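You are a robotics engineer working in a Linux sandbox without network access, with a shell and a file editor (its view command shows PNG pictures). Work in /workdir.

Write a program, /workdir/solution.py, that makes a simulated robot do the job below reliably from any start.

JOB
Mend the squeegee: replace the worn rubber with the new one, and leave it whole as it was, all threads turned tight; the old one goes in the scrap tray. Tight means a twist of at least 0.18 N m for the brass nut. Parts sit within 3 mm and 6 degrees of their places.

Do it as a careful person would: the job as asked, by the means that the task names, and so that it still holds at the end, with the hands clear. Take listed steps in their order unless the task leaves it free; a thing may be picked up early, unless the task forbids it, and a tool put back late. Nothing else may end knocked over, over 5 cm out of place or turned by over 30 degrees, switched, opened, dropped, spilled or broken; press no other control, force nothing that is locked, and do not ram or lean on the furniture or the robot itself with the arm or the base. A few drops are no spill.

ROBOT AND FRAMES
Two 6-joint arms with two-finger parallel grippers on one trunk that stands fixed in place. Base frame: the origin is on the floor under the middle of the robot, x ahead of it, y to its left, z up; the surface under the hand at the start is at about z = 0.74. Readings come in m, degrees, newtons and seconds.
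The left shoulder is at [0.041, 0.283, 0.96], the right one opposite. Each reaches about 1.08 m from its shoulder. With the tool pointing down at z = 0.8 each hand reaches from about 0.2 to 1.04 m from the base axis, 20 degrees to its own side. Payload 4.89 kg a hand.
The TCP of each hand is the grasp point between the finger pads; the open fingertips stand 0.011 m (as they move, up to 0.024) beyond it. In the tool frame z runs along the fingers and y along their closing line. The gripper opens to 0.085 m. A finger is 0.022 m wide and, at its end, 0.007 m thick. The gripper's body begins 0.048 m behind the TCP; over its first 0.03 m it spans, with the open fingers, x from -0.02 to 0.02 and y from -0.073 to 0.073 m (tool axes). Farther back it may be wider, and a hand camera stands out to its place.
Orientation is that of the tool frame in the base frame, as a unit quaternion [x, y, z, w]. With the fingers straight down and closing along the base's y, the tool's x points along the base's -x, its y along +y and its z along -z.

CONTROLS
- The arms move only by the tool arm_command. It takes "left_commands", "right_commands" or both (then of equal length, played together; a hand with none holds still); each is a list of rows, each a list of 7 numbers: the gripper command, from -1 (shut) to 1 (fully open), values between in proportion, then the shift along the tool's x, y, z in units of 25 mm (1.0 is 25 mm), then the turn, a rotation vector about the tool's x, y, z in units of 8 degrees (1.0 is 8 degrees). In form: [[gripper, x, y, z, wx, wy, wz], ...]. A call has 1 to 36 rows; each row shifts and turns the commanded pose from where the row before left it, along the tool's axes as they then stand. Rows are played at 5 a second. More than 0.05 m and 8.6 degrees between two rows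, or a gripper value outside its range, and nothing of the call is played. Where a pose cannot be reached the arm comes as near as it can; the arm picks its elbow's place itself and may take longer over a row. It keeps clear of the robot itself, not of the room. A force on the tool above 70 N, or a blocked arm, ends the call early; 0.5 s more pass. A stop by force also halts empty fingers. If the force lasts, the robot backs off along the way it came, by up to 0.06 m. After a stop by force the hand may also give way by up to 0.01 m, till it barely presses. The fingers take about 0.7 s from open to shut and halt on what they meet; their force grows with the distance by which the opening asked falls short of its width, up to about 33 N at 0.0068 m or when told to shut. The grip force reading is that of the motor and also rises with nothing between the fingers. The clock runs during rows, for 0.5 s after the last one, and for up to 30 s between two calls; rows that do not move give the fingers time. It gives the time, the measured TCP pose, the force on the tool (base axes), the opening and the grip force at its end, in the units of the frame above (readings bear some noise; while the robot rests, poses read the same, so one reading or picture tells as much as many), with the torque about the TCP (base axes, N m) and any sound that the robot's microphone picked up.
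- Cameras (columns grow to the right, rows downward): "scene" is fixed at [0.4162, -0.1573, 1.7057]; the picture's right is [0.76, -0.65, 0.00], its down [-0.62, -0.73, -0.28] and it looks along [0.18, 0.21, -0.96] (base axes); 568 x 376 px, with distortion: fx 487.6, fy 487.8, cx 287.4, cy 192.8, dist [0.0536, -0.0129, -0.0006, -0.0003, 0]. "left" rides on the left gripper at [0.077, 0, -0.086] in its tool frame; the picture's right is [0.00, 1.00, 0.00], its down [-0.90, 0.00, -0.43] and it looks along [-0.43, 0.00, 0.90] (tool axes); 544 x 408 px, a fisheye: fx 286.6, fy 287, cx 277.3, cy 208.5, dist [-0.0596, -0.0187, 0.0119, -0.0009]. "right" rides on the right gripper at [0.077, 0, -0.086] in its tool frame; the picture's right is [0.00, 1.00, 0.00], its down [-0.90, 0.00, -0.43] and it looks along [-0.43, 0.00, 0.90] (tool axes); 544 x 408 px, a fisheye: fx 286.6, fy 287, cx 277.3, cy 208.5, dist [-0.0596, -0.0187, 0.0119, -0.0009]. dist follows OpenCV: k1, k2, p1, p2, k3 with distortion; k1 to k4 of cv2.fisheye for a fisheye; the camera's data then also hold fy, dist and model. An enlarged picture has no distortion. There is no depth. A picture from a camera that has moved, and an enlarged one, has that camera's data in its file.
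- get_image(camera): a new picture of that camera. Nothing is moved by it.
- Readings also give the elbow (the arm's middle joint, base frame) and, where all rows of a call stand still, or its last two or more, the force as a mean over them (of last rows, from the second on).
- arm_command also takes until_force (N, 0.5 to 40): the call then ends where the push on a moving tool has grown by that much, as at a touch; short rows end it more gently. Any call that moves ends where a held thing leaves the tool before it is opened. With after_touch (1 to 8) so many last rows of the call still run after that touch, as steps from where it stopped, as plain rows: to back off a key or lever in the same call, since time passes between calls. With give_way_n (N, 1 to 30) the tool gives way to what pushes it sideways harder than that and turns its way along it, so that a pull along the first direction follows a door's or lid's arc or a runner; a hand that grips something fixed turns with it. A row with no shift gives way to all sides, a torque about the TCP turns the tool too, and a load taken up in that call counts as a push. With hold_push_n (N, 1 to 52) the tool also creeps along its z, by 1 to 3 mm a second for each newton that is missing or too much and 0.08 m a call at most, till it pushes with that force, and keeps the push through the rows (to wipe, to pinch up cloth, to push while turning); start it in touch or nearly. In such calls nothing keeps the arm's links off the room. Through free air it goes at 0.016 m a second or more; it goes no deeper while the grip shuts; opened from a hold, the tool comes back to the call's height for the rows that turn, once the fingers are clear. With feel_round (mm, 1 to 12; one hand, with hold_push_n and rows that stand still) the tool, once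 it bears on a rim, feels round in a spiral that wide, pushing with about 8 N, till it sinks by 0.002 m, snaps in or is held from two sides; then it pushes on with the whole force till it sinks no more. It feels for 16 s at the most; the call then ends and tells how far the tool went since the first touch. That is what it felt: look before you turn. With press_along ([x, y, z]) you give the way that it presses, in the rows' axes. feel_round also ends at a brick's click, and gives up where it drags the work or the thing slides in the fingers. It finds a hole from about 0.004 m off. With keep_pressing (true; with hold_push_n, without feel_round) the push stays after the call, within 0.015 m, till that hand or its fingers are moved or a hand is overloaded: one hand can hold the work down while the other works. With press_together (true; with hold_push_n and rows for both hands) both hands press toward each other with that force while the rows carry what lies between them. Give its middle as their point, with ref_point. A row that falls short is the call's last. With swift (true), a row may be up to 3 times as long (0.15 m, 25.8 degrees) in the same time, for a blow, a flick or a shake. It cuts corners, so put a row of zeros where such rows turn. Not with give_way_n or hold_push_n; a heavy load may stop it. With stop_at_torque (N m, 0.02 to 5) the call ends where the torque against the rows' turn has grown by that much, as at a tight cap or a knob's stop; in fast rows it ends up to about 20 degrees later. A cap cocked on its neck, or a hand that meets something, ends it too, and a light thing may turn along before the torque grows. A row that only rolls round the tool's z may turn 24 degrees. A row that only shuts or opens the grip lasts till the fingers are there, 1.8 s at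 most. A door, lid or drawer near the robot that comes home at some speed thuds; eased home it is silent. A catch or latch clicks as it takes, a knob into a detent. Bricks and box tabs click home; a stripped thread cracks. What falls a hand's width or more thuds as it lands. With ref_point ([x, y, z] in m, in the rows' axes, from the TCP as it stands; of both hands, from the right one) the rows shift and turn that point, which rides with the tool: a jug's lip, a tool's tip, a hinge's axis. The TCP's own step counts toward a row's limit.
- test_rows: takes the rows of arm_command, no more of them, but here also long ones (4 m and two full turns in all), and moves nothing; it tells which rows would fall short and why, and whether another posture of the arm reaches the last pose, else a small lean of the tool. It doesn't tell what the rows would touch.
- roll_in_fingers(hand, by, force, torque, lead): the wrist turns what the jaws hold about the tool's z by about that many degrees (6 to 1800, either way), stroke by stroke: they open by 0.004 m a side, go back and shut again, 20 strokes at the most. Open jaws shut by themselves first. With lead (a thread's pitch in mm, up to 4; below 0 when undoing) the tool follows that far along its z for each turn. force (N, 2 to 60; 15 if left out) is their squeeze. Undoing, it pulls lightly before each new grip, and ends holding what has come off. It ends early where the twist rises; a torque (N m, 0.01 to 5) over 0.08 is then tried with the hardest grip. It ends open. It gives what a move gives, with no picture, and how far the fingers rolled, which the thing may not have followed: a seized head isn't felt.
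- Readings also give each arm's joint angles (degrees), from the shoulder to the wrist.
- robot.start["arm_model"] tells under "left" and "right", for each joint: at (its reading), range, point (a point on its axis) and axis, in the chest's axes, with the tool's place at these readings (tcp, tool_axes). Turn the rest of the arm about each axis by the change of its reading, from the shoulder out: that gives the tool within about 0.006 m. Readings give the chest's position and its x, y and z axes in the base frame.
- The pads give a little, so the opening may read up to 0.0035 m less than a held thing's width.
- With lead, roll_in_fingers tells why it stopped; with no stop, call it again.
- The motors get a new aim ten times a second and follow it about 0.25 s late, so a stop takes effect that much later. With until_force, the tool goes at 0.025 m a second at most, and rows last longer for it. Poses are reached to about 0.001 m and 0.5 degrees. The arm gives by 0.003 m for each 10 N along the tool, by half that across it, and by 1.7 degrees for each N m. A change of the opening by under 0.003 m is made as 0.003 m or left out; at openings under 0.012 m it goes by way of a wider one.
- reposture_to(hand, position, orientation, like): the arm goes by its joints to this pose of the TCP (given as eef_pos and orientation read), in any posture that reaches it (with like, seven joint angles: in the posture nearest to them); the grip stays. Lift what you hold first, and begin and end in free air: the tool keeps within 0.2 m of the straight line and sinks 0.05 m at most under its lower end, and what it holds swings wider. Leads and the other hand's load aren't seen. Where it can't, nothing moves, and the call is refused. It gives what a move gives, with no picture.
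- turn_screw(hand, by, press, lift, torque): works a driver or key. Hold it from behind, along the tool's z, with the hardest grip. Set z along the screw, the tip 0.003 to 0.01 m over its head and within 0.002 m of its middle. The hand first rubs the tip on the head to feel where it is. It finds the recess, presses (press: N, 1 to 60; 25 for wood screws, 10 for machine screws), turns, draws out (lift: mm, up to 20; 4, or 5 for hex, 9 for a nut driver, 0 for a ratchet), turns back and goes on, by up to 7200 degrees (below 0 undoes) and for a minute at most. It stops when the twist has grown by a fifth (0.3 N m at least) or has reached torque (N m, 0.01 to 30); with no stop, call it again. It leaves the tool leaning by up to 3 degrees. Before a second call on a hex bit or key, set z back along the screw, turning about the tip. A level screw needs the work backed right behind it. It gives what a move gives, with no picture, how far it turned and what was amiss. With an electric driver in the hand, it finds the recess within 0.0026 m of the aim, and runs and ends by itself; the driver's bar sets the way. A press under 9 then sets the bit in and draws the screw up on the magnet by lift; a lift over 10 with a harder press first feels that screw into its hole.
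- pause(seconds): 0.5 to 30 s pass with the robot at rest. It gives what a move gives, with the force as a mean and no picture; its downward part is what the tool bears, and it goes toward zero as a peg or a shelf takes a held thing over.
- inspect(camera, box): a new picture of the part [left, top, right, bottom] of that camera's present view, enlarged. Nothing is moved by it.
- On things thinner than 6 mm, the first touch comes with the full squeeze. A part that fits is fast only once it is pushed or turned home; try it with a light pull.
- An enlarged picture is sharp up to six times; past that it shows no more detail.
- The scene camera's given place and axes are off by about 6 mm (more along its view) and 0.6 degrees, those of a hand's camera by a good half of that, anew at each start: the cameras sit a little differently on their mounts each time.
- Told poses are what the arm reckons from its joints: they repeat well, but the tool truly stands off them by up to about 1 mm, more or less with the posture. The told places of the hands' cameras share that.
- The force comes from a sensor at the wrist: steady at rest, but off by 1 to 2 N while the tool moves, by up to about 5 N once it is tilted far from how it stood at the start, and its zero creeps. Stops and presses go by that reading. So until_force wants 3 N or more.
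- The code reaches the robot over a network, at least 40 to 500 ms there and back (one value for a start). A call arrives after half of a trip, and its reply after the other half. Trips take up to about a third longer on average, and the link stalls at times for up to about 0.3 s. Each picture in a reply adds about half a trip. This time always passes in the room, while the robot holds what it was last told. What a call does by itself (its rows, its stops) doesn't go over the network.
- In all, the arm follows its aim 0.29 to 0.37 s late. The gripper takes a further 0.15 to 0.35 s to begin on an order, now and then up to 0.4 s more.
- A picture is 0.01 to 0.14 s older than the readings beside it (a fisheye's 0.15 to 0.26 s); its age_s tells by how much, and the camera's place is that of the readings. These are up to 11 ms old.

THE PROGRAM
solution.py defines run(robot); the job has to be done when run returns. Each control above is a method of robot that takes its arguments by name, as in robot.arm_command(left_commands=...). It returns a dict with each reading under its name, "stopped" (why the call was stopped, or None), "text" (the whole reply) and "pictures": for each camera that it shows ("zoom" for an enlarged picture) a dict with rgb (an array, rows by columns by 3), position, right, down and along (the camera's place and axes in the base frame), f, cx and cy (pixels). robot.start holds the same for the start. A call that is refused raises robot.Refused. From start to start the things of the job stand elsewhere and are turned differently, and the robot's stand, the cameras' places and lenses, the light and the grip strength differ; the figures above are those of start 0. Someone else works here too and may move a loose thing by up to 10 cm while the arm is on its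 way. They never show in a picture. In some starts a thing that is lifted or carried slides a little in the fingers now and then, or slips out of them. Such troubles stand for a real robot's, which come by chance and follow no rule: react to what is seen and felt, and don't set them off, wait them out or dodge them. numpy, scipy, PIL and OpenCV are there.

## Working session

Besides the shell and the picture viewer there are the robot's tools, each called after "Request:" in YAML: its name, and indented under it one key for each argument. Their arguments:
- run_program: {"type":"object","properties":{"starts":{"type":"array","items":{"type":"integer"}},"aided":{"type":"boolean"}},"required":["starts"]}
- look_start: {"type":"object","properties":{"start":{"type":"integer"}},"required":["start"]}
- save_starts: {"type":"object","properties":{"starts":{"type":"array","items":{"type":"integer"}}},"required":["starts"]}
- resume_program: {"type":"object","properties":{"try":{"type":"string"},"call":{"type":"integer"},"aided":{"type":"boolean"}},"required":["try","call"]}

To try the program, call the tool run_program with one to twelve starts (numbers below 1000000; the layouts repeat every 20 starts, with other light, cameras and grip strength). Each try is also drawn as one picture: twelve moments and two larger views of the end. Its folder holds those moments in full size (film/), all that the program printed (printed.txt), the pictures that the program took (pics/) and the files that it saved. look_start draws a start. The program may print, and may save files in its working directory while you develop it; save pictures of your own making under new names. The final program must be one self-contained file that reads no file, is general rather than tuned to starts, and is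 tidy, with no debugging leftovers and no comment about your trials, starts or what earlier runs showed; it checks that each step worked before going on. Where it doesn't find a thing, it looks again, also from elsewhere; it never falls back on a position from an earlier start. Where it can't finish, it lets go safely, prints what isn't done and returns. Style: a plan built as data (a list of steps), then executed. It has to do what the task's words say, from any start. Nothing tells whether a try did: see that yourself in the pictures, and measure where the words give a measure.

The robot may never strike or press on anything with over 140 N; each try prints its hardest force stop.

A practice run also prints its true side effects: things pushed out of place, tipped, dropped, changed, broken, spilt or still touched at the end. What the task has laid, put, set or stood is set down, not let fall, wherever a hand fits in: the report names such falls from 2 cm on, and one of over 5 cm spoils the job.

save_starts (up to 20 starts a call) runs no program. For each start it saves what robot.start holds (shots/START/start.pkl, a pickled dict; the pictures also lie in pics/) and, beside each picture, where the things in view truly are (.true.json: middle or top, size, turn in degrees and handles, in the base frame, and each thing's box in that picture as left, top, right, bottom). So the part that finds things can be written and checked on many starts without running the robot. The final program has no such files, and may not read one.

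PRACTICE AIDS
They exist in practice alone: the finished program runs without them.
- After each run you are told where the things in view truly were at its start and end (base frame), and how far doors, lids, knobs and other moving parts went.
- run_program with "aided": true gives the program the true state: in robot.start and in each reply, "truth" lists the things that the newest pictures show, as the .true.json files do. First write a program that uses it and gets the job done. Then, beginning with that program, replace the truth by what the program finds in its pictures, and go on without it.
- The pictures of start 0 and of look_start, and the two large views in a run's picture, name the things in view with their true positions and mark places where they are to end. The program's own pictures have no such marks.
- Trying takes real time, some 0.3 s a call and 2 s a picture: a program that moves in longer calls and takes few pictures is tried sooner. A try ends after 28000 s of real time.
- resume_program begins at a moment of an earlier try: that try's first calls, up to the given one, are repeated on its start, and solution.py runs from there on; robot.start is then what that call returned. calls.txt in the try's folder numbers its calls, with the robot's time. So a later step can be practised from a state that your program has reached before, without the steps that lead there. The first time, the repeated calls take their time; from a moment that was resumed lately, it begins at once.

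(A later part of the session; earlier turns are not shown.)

```bash
cd /workdir; ls; wc -l src/*.py dev/hook.py; cat build.sh; cat src/head.py src/geometry.py src/shapes.py
```

```text
build.sh
dev
pics
runs
shots
solution.py
src
start0
v
  136 src/arm.py
  211 src/bench.py
   74 src/geometry.py
   13 src/head.py
  312 src/job.py
  153 src/shapes.py
  204 src/vision.py
   78 dev/hook.py
 1181 total
#!/bin/bash
# build.sh [extra files...]: concatenates the sources into solution.py
cd /workdir; cat src/{head,geometry,shapes,vision,arm,bench,job}.py "$@" > solution.py; python -c "import solution" && wc -l solution.py
"""Mend the squeegee: swap the worn rubber for the new one and tighten the three wing nuts.

The hand cameras find each part by its colours and then fit its edges. The job is a list of
steps (PLAN); each step looks before it acts, checks its result and is tried again if it failed.
Lengths are in metres and angles in degrees. A pose is a 4 x 4 matrix in the base frame.
"""
from collections import namedtuple

import cv2
import numpy as np
from scipy.spatial import ConvexHull
from scipy.spatial.transform import Rotation


# ---------------------------------------------------------------- geometry

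UP = np.array([0.0, 0.0, 1.0])


def frame(shift=(0, 0, 0), turn=(0, 0, 0)):
    """Pose, or stack of poses, from a shift and a rotation vector."""
    shift, turn = np.broadcast_arrays(np.asarray(shift, float), np.asarray(turn, float))
    pose = np.tile(np.eye(4), shift.shape[:-1] + (1, 1))
    pose[..., :3, :3] = Rotation.from_rotvec(np.radians(turn).reshape(-1, 3)).as_matrix().reshape(*turn.shape, 3)
    pose[..., :3, 3] = shift
    return pose


HALF_TURN = frame(turn=180 * UP)


def level(place, yaw=0.0):
    return frame(place, yaw * UP)


def raised(pose, height):
    return frame(height * UP) @ pose


def nudged(pose, offset):
    """The pose shifted and turned in its own axes by six numbers."""
    return pose @ frame(offset[..., :3], offset[..., 3:])


def placed(pose, points):
    return np.asarray(points, float) @ pose[..., :3, :3].swapaxes(-1, -2) + (
        pose[..., None, :3, 3] if pose.ndim > 2 else pose[:3, 3])


def heading(pose):
    return np.degrees(np.arctan2(pose[1, 0], pose[0, 0]))


def tilt(pose):
    return np.degrees(np.arccos(np.clip(pose[2, 2], -1, 1)))


def leaning(pose):
    """The shortest rotation vector that takes the vertical to the pose's z."""
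    return unit(np.cross(UP, pose[:3, 2])) * tilt(pose)


def upright(pose):
    return level(pose[:3, 3], heading(pose))


def wrap(angle, period=360.0):
    return (angle + period / 2) % period - period / 2


def unit(vectors):
    return vectors / np.maximum(np.linalg.norm(vectors, axis=-1, keepdims=True), 1e-12)


def grid(xs, ys, zs):
    return np.stack(np.meshgrid(xs, ys, zs), axis=-1).reshape(-1, 3).astype(float)


def ring(radius, z, x=0.0, y=0.0, count=24):
    angles = np.arange(count) * 2 * np.pi / count
    return np.column_stack([x + radius * np.cos(angles), y + radius * np.sin(angles), np.full(count, z)])


def outline(half_x, half_y, z, y=0.0):
    return np.vstack([grid(np.linspace(-half_x, half_x, 12), [y - half_y, y + half_y], z),
                      grid([-half_x, half_x], y + np.linspace(-half_y, half_y, 6)[1:-1], z)])


# ---------------------------------------------------------------- the parts

class Shape:
    """A part as a camera sees it: the edges of convex pieces, rims of holes, and coloured spots.

    A spot group is (colour, weight, points); a weight below zero says "not this colour".
    """

    def __init__(self, pieces, spots, rims=(), screens=(), spacing=0.003):
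        self.spots = spots
        self.hulls = [ConvexHull(piece) for piece in [*pieces, *screens]]
        edges = [edge for hull in self.hulls[:len(pieces)] for edge in self._creases(hull, spacing)]
        for rim in rims:
            tangents = unit(np.roll(rim, 1, axis=0) - np.roll(rim, -1, axis=0))
            edges += [(point, tangent, UP, np.zeros(3)) for point, tangent in zip(rim, tangents)]
        self.points, self.tangents, self.face_a, self.face_b = np.array(edges).swapaxes(0, 1)
        self.sharp = np.sum(self.face_a * self.face_b, axis=1) < 0.6

    @staticmethod
    def _creases(hull, spacing):
        for face, others in enumerate(hull.neighbors):
            for corner, other in enumerate(others):
                normals = hull.equations[[face, other], :3]
                if face < other and normals[0] @ normals[1] < 0.9999:
                    start, end = hull.points[np.delete(hull.simplices[face], corner)]
                    count = max(1, round(np.linalg.norm(end - start) / spacing))
                    for share in (np.arange(count) + 0.5) / count:
                        yield start + share * (end - start), unit(end - start), *normals

    def visible(self, eye):
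        """Which edge points show from a place given in the part's own axes."""
        rays = eye - self.points
        front_a, front_b = (np.sum(rays * face, axis=1) > 0 for face in (self.face_a, self.face_b))
        shown = np.where(self.sharp, front_a | front_b, front_a ^ front_b)
        for hull in self.hulls:
            heights = self.points @ hull.equations[:, :3].T + hull.equations[:, 3] + 1e-4
            slopes = rays @ hull.equations[:, :3].T
            crossings = -heights / np.where(slopes == 0, 1e-12, slopes)
            enter = np.where(slopes < 0, crossings, 0).max(axis=1)
            leave = np.where(slopes >= 0, crossings, 1).min(axis=1)
            shown &= np.maximum(enter, 0) >= leave
        return shown


# Colours are stretches in the plane of log(R/G) and log(G/B), counted from the board's colour:
# from, to and width.
GREY = (-0.11, -0.20)
COLOURS = {
    'brass': [((0.11, 0.50), (0.14, 0.80), 0.07), ((0.14, 0.80), (0.30, 1.40), 0.12)],
    'worn': [((0.24, 0.46), (1.30, -0.30), 0.10), ((0.16, 0.25), (0.24, 0.46), 0.07)],
    'green': [((-0.90, 0.40), (-0.55, 0.20), 0.16)],
    'steel': [((-0.14, -0.24), (-0.08, -0.17), 0.07)],
    'handle': [((0.15, 0.0), (0.35, 0.08), 0.07)],
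    'red': [((0.55, -0.12), (0.90, -0.10), 0.13)],
}
BOARD_COLOUR = np.array([0.15, 0.25])

# Heights count from the top of the clamp bar in its seat.
BOARD = -0.027
CRADLE_TOP = -0.015
LEDGE = -0.019
RIDGE_TOP = -0.003
STUD_TOP = 0.0097
BAR_HEIGHT = 0.74 + 0.012 - BOARD  # table, board and squeegee; measured by touch before it is relied on

STUD_X = (-0.075, 0.0, 0.075)
HALF_LENGTH = 0.11
HUB_WIDTH = 0.014
PITCH = 0.001
TRAY_DEPTH = 0.024
TRAY_INSIDE = (0.128, 0.052)


class Part:
    """A loose thing of the job.

    `rest` is the height of its origin when it lies on the board, `rise` how much higher it may lie,
    and `spread` the steps in which a search shifts and turns it. A fit is worth a closer look if the
    share of its edges that show in the pictures is over `doubtful`, and is trusted over `certain`.
    """

    def __init__(self, name, shape, rest, rise, spread, doubtful=0.4, certain=0.65):
        self.name, self.shape, self.rest, self.rise, self.spread = name, shape, rest, rise, np.array(spread)
        self.doubtful, self.certain = doubtful, certain


class Strip(Part):
    """A flat part with three holes. Its origin is its middle, x runs along it, the holes lie toward -y."""

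    def __init__(self, name, colour, width, thickness, hole_offset):
        self.colour, self.width, self.thickness, self.hole_offset = colour, width, thickness, hole_offset
        super().__init__(name, self.squeezed(width), BOARD + thickness / 2, 0.04, (0.008, 0.005, 0.006, 6, 4, 6))

    def squeezed(self, width):
        """Its shape between jaws that stand this wide."""
        top, half = self.thickness / 2, width / 2
        inside = grid(np.linspace(-0.107, 0.107, 12), np.linspace(0.003 - half, half - 0.003, 4), top)
        around = outline(HALF_LENGTH + 0.006, half + 0.006, 0)
        return Shape([grid([-HALF_LENGTH, HALF_LENGTH], [-half, half], [-top, top])],
                     [(self.colour, 0.6, inside), (self.colour, -0.4, around)],
                     rims=[ring(0.004, top, x, -self.hole_offset * width / self.width) for x in STUD_X],
                     spacing=0.005)


NEW = Strip('new rubber', 'green', 0.052, 0.009, 0.010)
WORN = Strip('worn rubber', 'worn', 0.052, 0.009, 0.010)
BAR = Strip('clamp bar', 'steel', 0.030, 0.010, 0.0)
SEATS = {NEW: frame([0, NEW.hole_offset, LEDGE + NEW.thickness / 2]), BAR: frame([0, 0, -BAR.thickness / 2])}


def hub(x=0.0):
    return np.vstack([ring(HUB_WIDTH / 2, 0, x), ring(HUB_WIDTH / 2, 0.010, x)])


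def wing(side):
    profile = [(0.0055, 0.002), (0.0133, 0.006), (0.0165, 0.011), (0.0162, 0.020), (0.0106, 0.020), (0.0055, 0.010)]
    return np.array([(side * r, y, z) for r, z in profile for y in (-0.0018, 0.0018)])


# A nut's origin is the middle of its foot, with the wings along x.
NUT = Part('brass nut',
           Shape([hub(), wing(-1), wing(1)],
                 [('brass', 0.35, ring(0.0053, 0.010, count=10)),
                  ('brass', 0.35, grid([-0.015, -0.012, -0.009, 0.009, 0.012, 0.015], 0, [0.010, 0.014])),
                  ('brass', -0.3, np.vstack([grid([-0.015, 0.015], [-0.007, 0.007], [0.008, 0.014]),
                                             grid([-0.004, 0.004], [-0.012, 0.012], 0.006)]))],
                 rims=[ring(0.00325, 0.010)], spacing=0.0015),
           BOARD, 0.03, (0.003, 0.003, 0.003, 0, 0, 15), certain=0.5)

# The tray's origin is the middle of its rim, with x along it.
TRAY = Part('scrap tray',
            Shape([grid([-0.131, 0.131], [-0.055, 0.055], [-0.0001, 0])],
                  [('red', 0.6, outline(0.127, 0.051, 0)), ('red', -0.4, outline(0.141, 0.065, -0.004))],
                  spacing=0.006),
            BOARD + 0.028, 0.0, (0.008, 0.005, 0, 0, 0, 6), doubtful=0.15, certain=0.25)

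# The squeegee's origin is on the middle stud; x runs along the studs and y points to the rubber's free edge.
ALONG = np.linspace(-0.105, 0.105, 10)
SQUEEGEE = Shape([grid([-HALF_LENGTH, HALF_LENGTH], [-0.015, 0.015], [-BAR.thickness, 0]), *map(hub, STUD_X)],
                 [('steel', 0.3, grid(ALONG, [-0.011, 0.011], 0)),
                  ('steel', -0.2, outline(HALF_LENGTH + 0.006, 0.022, RIDGE_TOP)),
                  ('handle', 0.25, grid(ALONG, [-0.028, -0.058], RIDGE_TOP)),
                  ('brass', 0.25, np.vstack([ring(0.005, 0.010, x, count=6) for x in STUD_X]))],
                 rims=[ring(0.00325, 0.010, x) for x in STUD_X],
                 screens=[grid([-HALF_LENGTH, HALF_LENGTH], [-0.066, -0.017], [BOARD, RIDGE_TOP]),
                          grid([-HALF_LENGTH, HALF_LENGTH], [-0.016, 0.036], [LEDGE, -0.009])], spacing=0.005)
STUDS = Shape([np.vstack([ring(0.003, -0.007, x), ring(0.003, STUD_TOP - 0.0011, x), ring(0.002, STUD_TOP, x)])
               for x in STUD_X],
              [('steel', 0.6, grid(STUD_X, 0, [0.002, 0.005, 0.008])),
               ('steel', -0.4, np.vstack([ring(0.008, 0.004, x, count=6) for x in STUD_X]))],
              screens=[grid([-HALF_LENGTH, HALF_LENGTH], [-0.016, 0.018], [BOARD, -0.005])], spacing=0.0015)
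```

```bash
cd /workdir; cat src/vision.py src/arm.py
```

```text
# ---------------------------------------------------------------- seeing

Match = namedtuple('Match', 'points pixels normals weights')
Fit = namedtuple('Fit', 'pose colour edges')


def fingertip(opening):
    """How far the fingertips stand beyond the TCP."""
    return float(np.interp(opening, [0, 0.014, 0.03, 0.04, 0.052, 0.065, 0.0853],
                           [0.0246, 0.0249, 0.0239, 0.023, 0.0211, 0.0184, 0.0113]))


def gripper_pieces(opening):
    """Convex pieces that cover the gripper, in tool axes."""
    tip, half = fingertip(opening), opening / 2
    pieces = [grid([-0.02, 0.02], [y, y + 0.025], [-0.07, -0.047]) for y in np.arange(-3, 3) * 0.025]
    for side in (-1, 1):
        pad = grid([-0.012, 0.012], side * np.array([half - 0.001, half + 0.009]), [tip - 0.04, tip + 0.001])
        knuckle = grid([-0.016, 0.016], side * np.array([half + 0.002, half + 0.016]), tip - 0.024)
        joint = grid([-0.02, 0.02], side * np.array([half - 0.002, half + 0.03]), tip - 0.046)
        root = grid([-0.02, 0.02], side * np.array([half * 0.35, 0.062]), -0.05)
        pieces += [pad, np.vstack([knuckle, joint]), np.vstack([joint, root])]
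    return pieces


class View:
    """One picture of a hand camera. `mount` is how the camera sits off its told place."""

    def __init__(self, picture, mount, tool, opening, board=None):
        self.lens = picture
        self.told = np.eye(4)
        self.told[:3] = np.column_stack([picture[key] for key in ('right', 'down', 'along', 'position')])
        self.camera = nudged(self.told, mount)
        self.image = cv2.GaussianBlur(picture['rgb'].astype(np.float32), (0, 0), 0.7 if 'dist' in picture else 1.2)
        self.clear = self._clear_part(tool, opening)
        chroma = -np.diff(np.log(self.image + 12), axis=2)
        self.board = self._board_colour(chroma[self.clear]) if board is None else board
        glare = np.clip((self.image.min(axis=2, keepdims=True) - 190) / 50, 0, 1)
        self.chroma = (chroma - self.board) * (1 - glare) + np.array(GREY) * glare
        self.maps = {}

    @staticmethod
    def _board_colour(chroma):
        """The commonest colour near the board's, best with grey things beside it."""
        def share(colours):
            return np.sqrt(np.mean(np.exp(-np.sum((samples - colours[:, None]) ** 2, axis=2) / 0.03 ** 2), axis=1))

        samples, steps = chroma[::60], np.arange(-0.13, 0.135, 0.01)
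        colours = BOARD_COLOUR + grid(steps, steps, 0)[:, :2]
        return colours[np.argmax(share(colours) + 0.5 * share(colours + GREY))]

    def _clear_part(self, tool, opening):
        clear = np.zeros(self.image.shape[:2], np.uint8)
        if 'dist' in self.lens:
            cv2.circle(clear, (round(self.lens['cx']), round(self.lens['cy'])), round(self.lens['f'] * 0.95), 1, -1)
        else:
            clear[:] = 1
        for piece in gripper_pieces(opening):
            corners = np.clip(self.project(placed(tool, piece)), -2e4, 2e4).astype(np.int32)
            cv2.fillConvexPoly(clear, cv2.convexHull(corners), 0)
        clear[[0, -1]] = clear[:, [0, -1]] = 0
        return clear > 0

    def project(self, points, camera=None):
        camera = self.camera if camera is None else camera
        local = (points - camera[:3, 3]) @ camera[:3, :3]
        lens = self.lens
        if 'dist' in lens:
            off_axis = np.maximum(np.hypot(local[..., 0], local[..., 1]), 1e-9)
            angle = np.arctan2(off_axis, local[..., 2])
            scale = angle * np.polyval([*lens['dist'][::-1], 1], np.minimum(angle, 1.3) ** 2) / off_axis
        else:
            scale = 1 / np.maximum(local[..., 2], 0.005)
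        focus, centre = [lens['f'], lens.get('fy', lens['f'])], [lens['cx'] - 0.5, lens['cy'] - 0.5]
        return local[..., :2] * scale[..., None] * focus + centre

    def at(self, values, pixels):
        height, width = values.shape[:2]
        return values[np.clip(pixels[..., 1] + 0.5, 0, height - 1).astype(int),
                      np.clip(pixels[..., 0] + 0.5, 0, width - 1).astype(int)]

    def likeness(self, colour):
        """From 1 where the picture has this colour to -1 where it has not; 0 where it is hidden."""
        if colour not in self.maps:
            like = 0
            for start, end, width in COLOURS[colour]:
                run, offsets = np.subtract(end, start), self.chroma - start
                offsets -= np.clip(offsets @ run / (run @ run), 0, 1)[..., None] * run
                like = np.maximum(like, 1 / (1 + (np.sum(offsets ** 2, axis=2) / width ** 2) ** 2 / 2))
            self.maps[colour] = cv2.GaussianBlur((2 * like - 1) * self.clear, (0, 0), 1.0)
        return self.maps[colour]

    def colour_score(self, shape, poses):
        return sum(weight * self.at(self.likeness(colour), self.project(placed(poses, points))).mean(axis=-1)
                   for colour, weight, points in shape.spots)

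    def match(self, shape, pose, radius):
        """For each edge point in view, the most likely edge in the picture within a radius."""
        eye = self.camera[:3, 3]
        shown = shape.visible(placed(np.linalg.inv(pose), eye))
        shown &= self.at(self.clear, self.project(placed(pose, shape.points)))
        if shown.sum() < 3:
            return None
        points = shape.points[shown]
        pixels = self.project(placed(pose, points))
        along = unit(self.project(placed(pose, points + 1e-4 * shape.tangents[shown])) - pixels)
        across = along[:, ::-1] * [1, -1]
        pixel_size = np.linalg.norm(placed(pose, points) - eye, axis=1) / self.lens['f']
        span = np.maximum(radius / pixel_size, 1.5)[:, None]
        steps = np.arange(-int(span.max()) - 3, int(span.max()) + 4)
        taps = (pixels[:, None] + steps[:, None] * across[:, None]).astype(np.float32)
        profiles = np.mean([cv2.remap(self.image, taps + np.float32(side * along[:, None]), None, cv2.INTER_LINEAR,
                                      borderMode=cv2.BORDER_REPLICATE) for side in (-1.5, 0, 1.5)], axis=0)
        slopes = np.linalg.norm(profiles[:, 2:] - profiles[:, :-2], axis=2)
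        before, here, after = slopes[:, :-2], slopes[:, 1:-1], slopes[:, 2:]
        contrast = here / (np.linalg.norm(profiles[:, 2:-2], axis=2) + 60)
        strength = contrast ** 2 / (contrast ** 2 + 0.08 ** 2) * ((here >= before) & (here > after))
        offsets = steps[2:-2] + 0.5 * (before - after) / np.minimum(before + after - 2 * here, -1e-6)
        merit = strength * np.exp(-2 * (offsets / span) ** 2) * self.at(self.clear, taps[:, 2:-2])
        best = np.arange(len(points)), merit.argmax(axis=1)
        found = merit[best] > 0.03
        return Match(points, pixels + (found * offsets[best])[:, None] * across, across * pixel_size[:, None],
                     found * strength[best] / (pixel_size + 3e-4) ** 2)

    def misses(self, match, pose, camera=None):
        return np.sum((self.project(placed(pose, match.points), camera) - match.pixels) * match.normals, axis=1)


def solve(misses, weights, start, spread, tolerance):
    """Robust least squares; `spread` says how far each unknown may lie from zero."""
    values, spread = np.array(start, float), np.maximum(spread, 1e-7)
    for _ in range(4):
        now = misses(values)
        slopes = np.column_stack([(misses(values + step) - now) * 1e3 for step in np.diag(spread) * 1e-3])
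        weighted = slopes.T * weights / (1 + (now / tolerance) ** 2)
        values -= spread * np.linalg.solve(weighted @ slopes + np.eye(len(values)), weighted @ now + values / spread)
    return values


def refine(shape, views, pose, spread, radius=0.004):
    """Move a pose, within a spread in its own axes, till the shape's edges lie on those in the pictures."""
    offset, support = np.zeros(6), 0.0
    for radius in np.geomspace(radius, 0.0006, 6):
        pairs = [(view, view.match(shape, nudged(pose, offset), radius)) for view in views]
        pairs = [pair for pair in pairs if pair[1]]
        if not pairs:
            break

        def misses(values):
            return np.concatenate([view.misses(match, nudged(pose, values)) for view, match in pairs])

        weights = np.concatenate([match.weights for _, match in pairs])
        offset = solve(misses, weights, offset, spread, radius / 2)
        support = np.mean((weights > 0) & (np.abs(misses(offset)) < 0.0005))
    pose = nudged(pose, offset)
    return Fit(pose, max(view.colour_score(shape, pose) for view in views), support)


def search(shape, views, seeds, spread, rng):
    """The best fit of a shape: rough poses climb toward its colours, the best are fitted to its edges."""
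    def score(poses):
        return sum(view.colour_score(shape, poses) for view in views)

    poses = seeds
    for keep, scale in zip((200, 100, 60, 40, 30, 20, 12, 8, 6), np.geomspace(1.2, 0.2, 9)):
        poses = poses[np.argsort(-score(poses))[:keep]]
        offsets = rng.normal(size=(len(poses), 2400 // keep, 6)) * spread * scale
        offsets[:, 0] = 0
        tries = nudged(poses[:, None], offsets)
        poses = tries[np.arange(len(poses)), score(tries).argmax(axis=1)]
    fits = [refine(shape, views, pose @ turn, spread) for pose in poses for turn in (np.eye(4), HALF_TURN)]
    return max(fits, key=lambda fit: fit.colour + fit.edges)


def scatter(shape, view, centre, radius, rng, rise=0.0, lean=0.0):
    """Rough poses of any heading round a place, where the picture has the shape's main colour."""
    colour, _, points = shape.spots[0]
    places = centre + rng.uniform([-radius, -radius, 0], [radius, radius, rise], (300000, 3))
    like = view.at(view.likeness(colour), view.project(places + points[0, 2] * UP))
    places = places[np.argsort(-like - rng.uniform(0, 1.5, len(like)))[:12000]]
    return (frame(places, rng.uniform(-180, 180, (len(places), 1)) * UP)
            @ frame(turn=rng.normal(size=places.shape) * [lean, lean / 2, 0]))


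def calibrate(sightings, squeegee):
    """The camera's mount and the squeegee's pose that explain views from several sides.

    A sighting is a list of views and the pose that fits them alone; the squeegee's height stays as given.
    """
    pairs = [(view, view.match(SQUEEGEE, pose, 0.0008)) for views, pose in sightings for view in views]
    pairs = [pair for pair in pairs if pair[1]]

    def misses(values):
        pose = nudged(squeegee, values[6:])
        return np.concatenate([view.misses(match, pose, nudged(view.told, values[:6])) for view, match in pairs])

    weights = np.concatenate([match.weights for _, match in pairs])
    spread = [0.004, 0.004, 0.004, 0.3, 0.3, 0.3, 0.005, 0.005, 0, 0, 0, 2]
    values = np.zeros(12)
    for tolerance in (0.01, 0.002, 0.0005, 0.0003):
        values = solve(misses, weights, values, spread, tolerance)
    return values[:6], nudged(squeegee, values[6:]), np.median(np.abs(misses(values))[weights > 0])


# ---------------------------------------------------------------- moving

FLIP = np.diag([-1.0, 1.0, -1.0, 1.0])
OPEN = 0.085
SHUT = 0.0


class Failed(Exception):
    """A step did not work out; the text says what was seen or felt."""


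def require(condition, complaint):
    if not condition:
        raise Failed(complaint)


class Arm:
    """One arm with its gripper and camera.

    Its pose is the tool's, flipped upright: a level pose means fingers straight down and closing
    along y, with the camera on the -x side.
    """

    def __init__(self, robot, side):
        self.robot, self.side = robot, side
        self.shoulder = np.array([0.06, 0.42 if side == 'left' else -0.42])
        self.mount, self.board_colour = np.zeros(6), None
        self.read(robot.start)
        self.jaws = self.width

    def read(self, reply):
        turn = Rotation.from_quat(reply[self.side + '_orientation']).as_rotvec(degrees=True)
        self.pose = frame(reply[self.side + '_eef_pos'], turn) @ FLIP
        self.place = self.pose[:3, 3]
        self.width = reply[self.side + '_width']
        self.force = np.array(reply[self.side + '_ft_force'])
        self.twist = reply[self.side + '_ft_torque'][2]
        return reply['stopped']

    def distance(self, pose):
        return np.linalg.norm(pose[:2, 3] - self.shoulder)

    def neutral(self, pose):
        """The heading at which the wrist stands in the middle of its range, at the place of this pose."""
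        x, y = pose[:2, 3] - self.shoulder
        return np.degrees(np.arctan2(y, x) + np.sign(self.shoulder[1]) * 0.134 / np.hypot(x, y))

    def wrist(self, pose):
        """How far the wrist is turned from its middle in this pose."""
        return wrap(heading(frame(turn=-leaning(pose)) @ pose) - self.neutral(pose))

    def easiest(self, pose):
        """The pose or its half turn, whichever the wrist takes more easily."""
        return min(pose, pose @ HALF_TURN, key=lambda option: abs(self.wrist(option)))

    def still(self, count=1):
        return [[min(2 * self.jaws / OPEN - 1, 1.0), 0, 0, 0, 0, 0, 0]] * count

    def rows(self, start, goal, stride=0.03, count=1):
        """Rows for a straight move that never winds the wrist past its stop."""
        ends = np.array([[*pose[:3, 3], *leaning(pose), self.neutral(pose) + self.wrist(pose)]
                         for pose in (start, goal)])
        change = ends[1] - ends[0]
        count = int(np.ceil(max(count, np.linalg.norm(change[:3]) / stride, np.linalg.norm(change[3:]) / 8)))
        way = np.linspace(*ends, count + 1)
        poses = frame(way[:, :3], way[:, 3:6]) @ frame(turn=way[:, 6:] * UP) @ FLIP
        return [[self.still()[0][0], *(step[:3, 3] / 0.025).tolist(),
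                 *(Rotation.from_matrix(step[:3, :3]).as_rotvec(degrees=True) / 8).tolist()]
                for step in np.linalg.inv(poses[:-1]) @ poses[1:]]

    def roll_rows(self, angle, rise=0.0):
        """Rows that turn the hand about its own axis, anticlockwise as seen from above."""
        count = max(1, int(np.ceil(abs(angle) / 23)))
        return [[self.still()[0][0], 0, 0, float(-rise / count / 0.025), 0, 0, float(-angle / count / 8)]] * count

    def play(self, rows, **stops):
        """Play rows; true if one of the given stops ended them. Any other stop is a failure."""
        for first in range(0, len(rows), 36):
            stopped = self.read(self.robot.arm_command(**{self.side + '_commands': rows[first:first + 36]}, **stops))
            if stopped:
                require(stops and 'left the tool' not in stopped, f'the {self.side} hand was stopped: {stopped}')
                return True
        return False

    def move(self, *goals, stride=0.03):
        poses = [self.pose, *goals]
        self.play([row for leg in zip(poses, goals) for row in self.rows(*leg, stride)] + self.still(2))

    def settle(self, goal):
        """Correct the last tenths of a millimetre."""
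        for _ in range(3):
            error = np.linalg.inv(goal) @ self.pose
            if np.linalg.norm(error[:3, 3]) < 0.0003 and np.abs(error[:3, :3] - np.eye(3)).max() < 0.002:
                break
            self.move(goal)
        require(np.linalg.norm(self.place - goal[:3, 3]) < 0.002, f'the {self.side} hand does not reach its aim')

    def travel(self, goal, height, stride=0.035):
        """Go to a pose, crossing over at no less than a height."""
        over = [raised(pose, height - pose[2, 3]) for pose in (self.pose, goal) if pose[2, 3] < height - 0.002]
        self.move(*over, goal, stride=stride)

    def lower(self, depth, force=3, stride=0.001):
        """Go along the fingers till they touch; true if they did."""
        return self.play(self.rows(self.pose, self.pose @ frame(-depth * UP), stride), until_force=force)

    def set_jaws(self, width):
        self.jaws = width
        self.play(self.still())

    def look(self, *details):
        """The camera's view, followed by enlarged views round the given points."""
        picture = self.robot.get_image(camera=self.side)['pictures'][self.side]
        wide = View(picture, self.mount, self.pose @ FLIP, self.width, self.board_colour)
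        views, size = [wide], wide.image.shape[1::-1]
        for point in details:
            half = np.clip(picture['f'] * 0.035 / np.linalg.norm(point - picture['position']), 45, 100)
            middle = np.clip(wide.project(point), half, np.subtract(size, half))
            box = [int(value) for value in (*(middle - half), *(middle + half))]
            zoom = self.robot.inspect(camera=self.side, box=box)['pictures']['zoom']
            views.append(View(zoom, self.mount, self.pose @ FLIP, self.width, wide.board))
        return views


def move_both(arms, shifts, stride, **stops):
    """Shift both hands in step; true if one of the given stops ended it."""
    count = np.linalg.norm(shifts[0]) / stride
    rows = {arm.side + '_commands': arm.rows(arm.pose, frame(shift) @ arm.pose, 1.0, count) + arm.still(3)
            for arm, shift in zip(arms, shifts)}
    reply = arms[0].robot.arm_command(**rows, **stops)
    for arm in arms:
        arm.read(reply)
    require(stops or not reply['stopped'], f"the hands were stopped: {reply['stopped']}")
    return bool(reply['stopped'])
```

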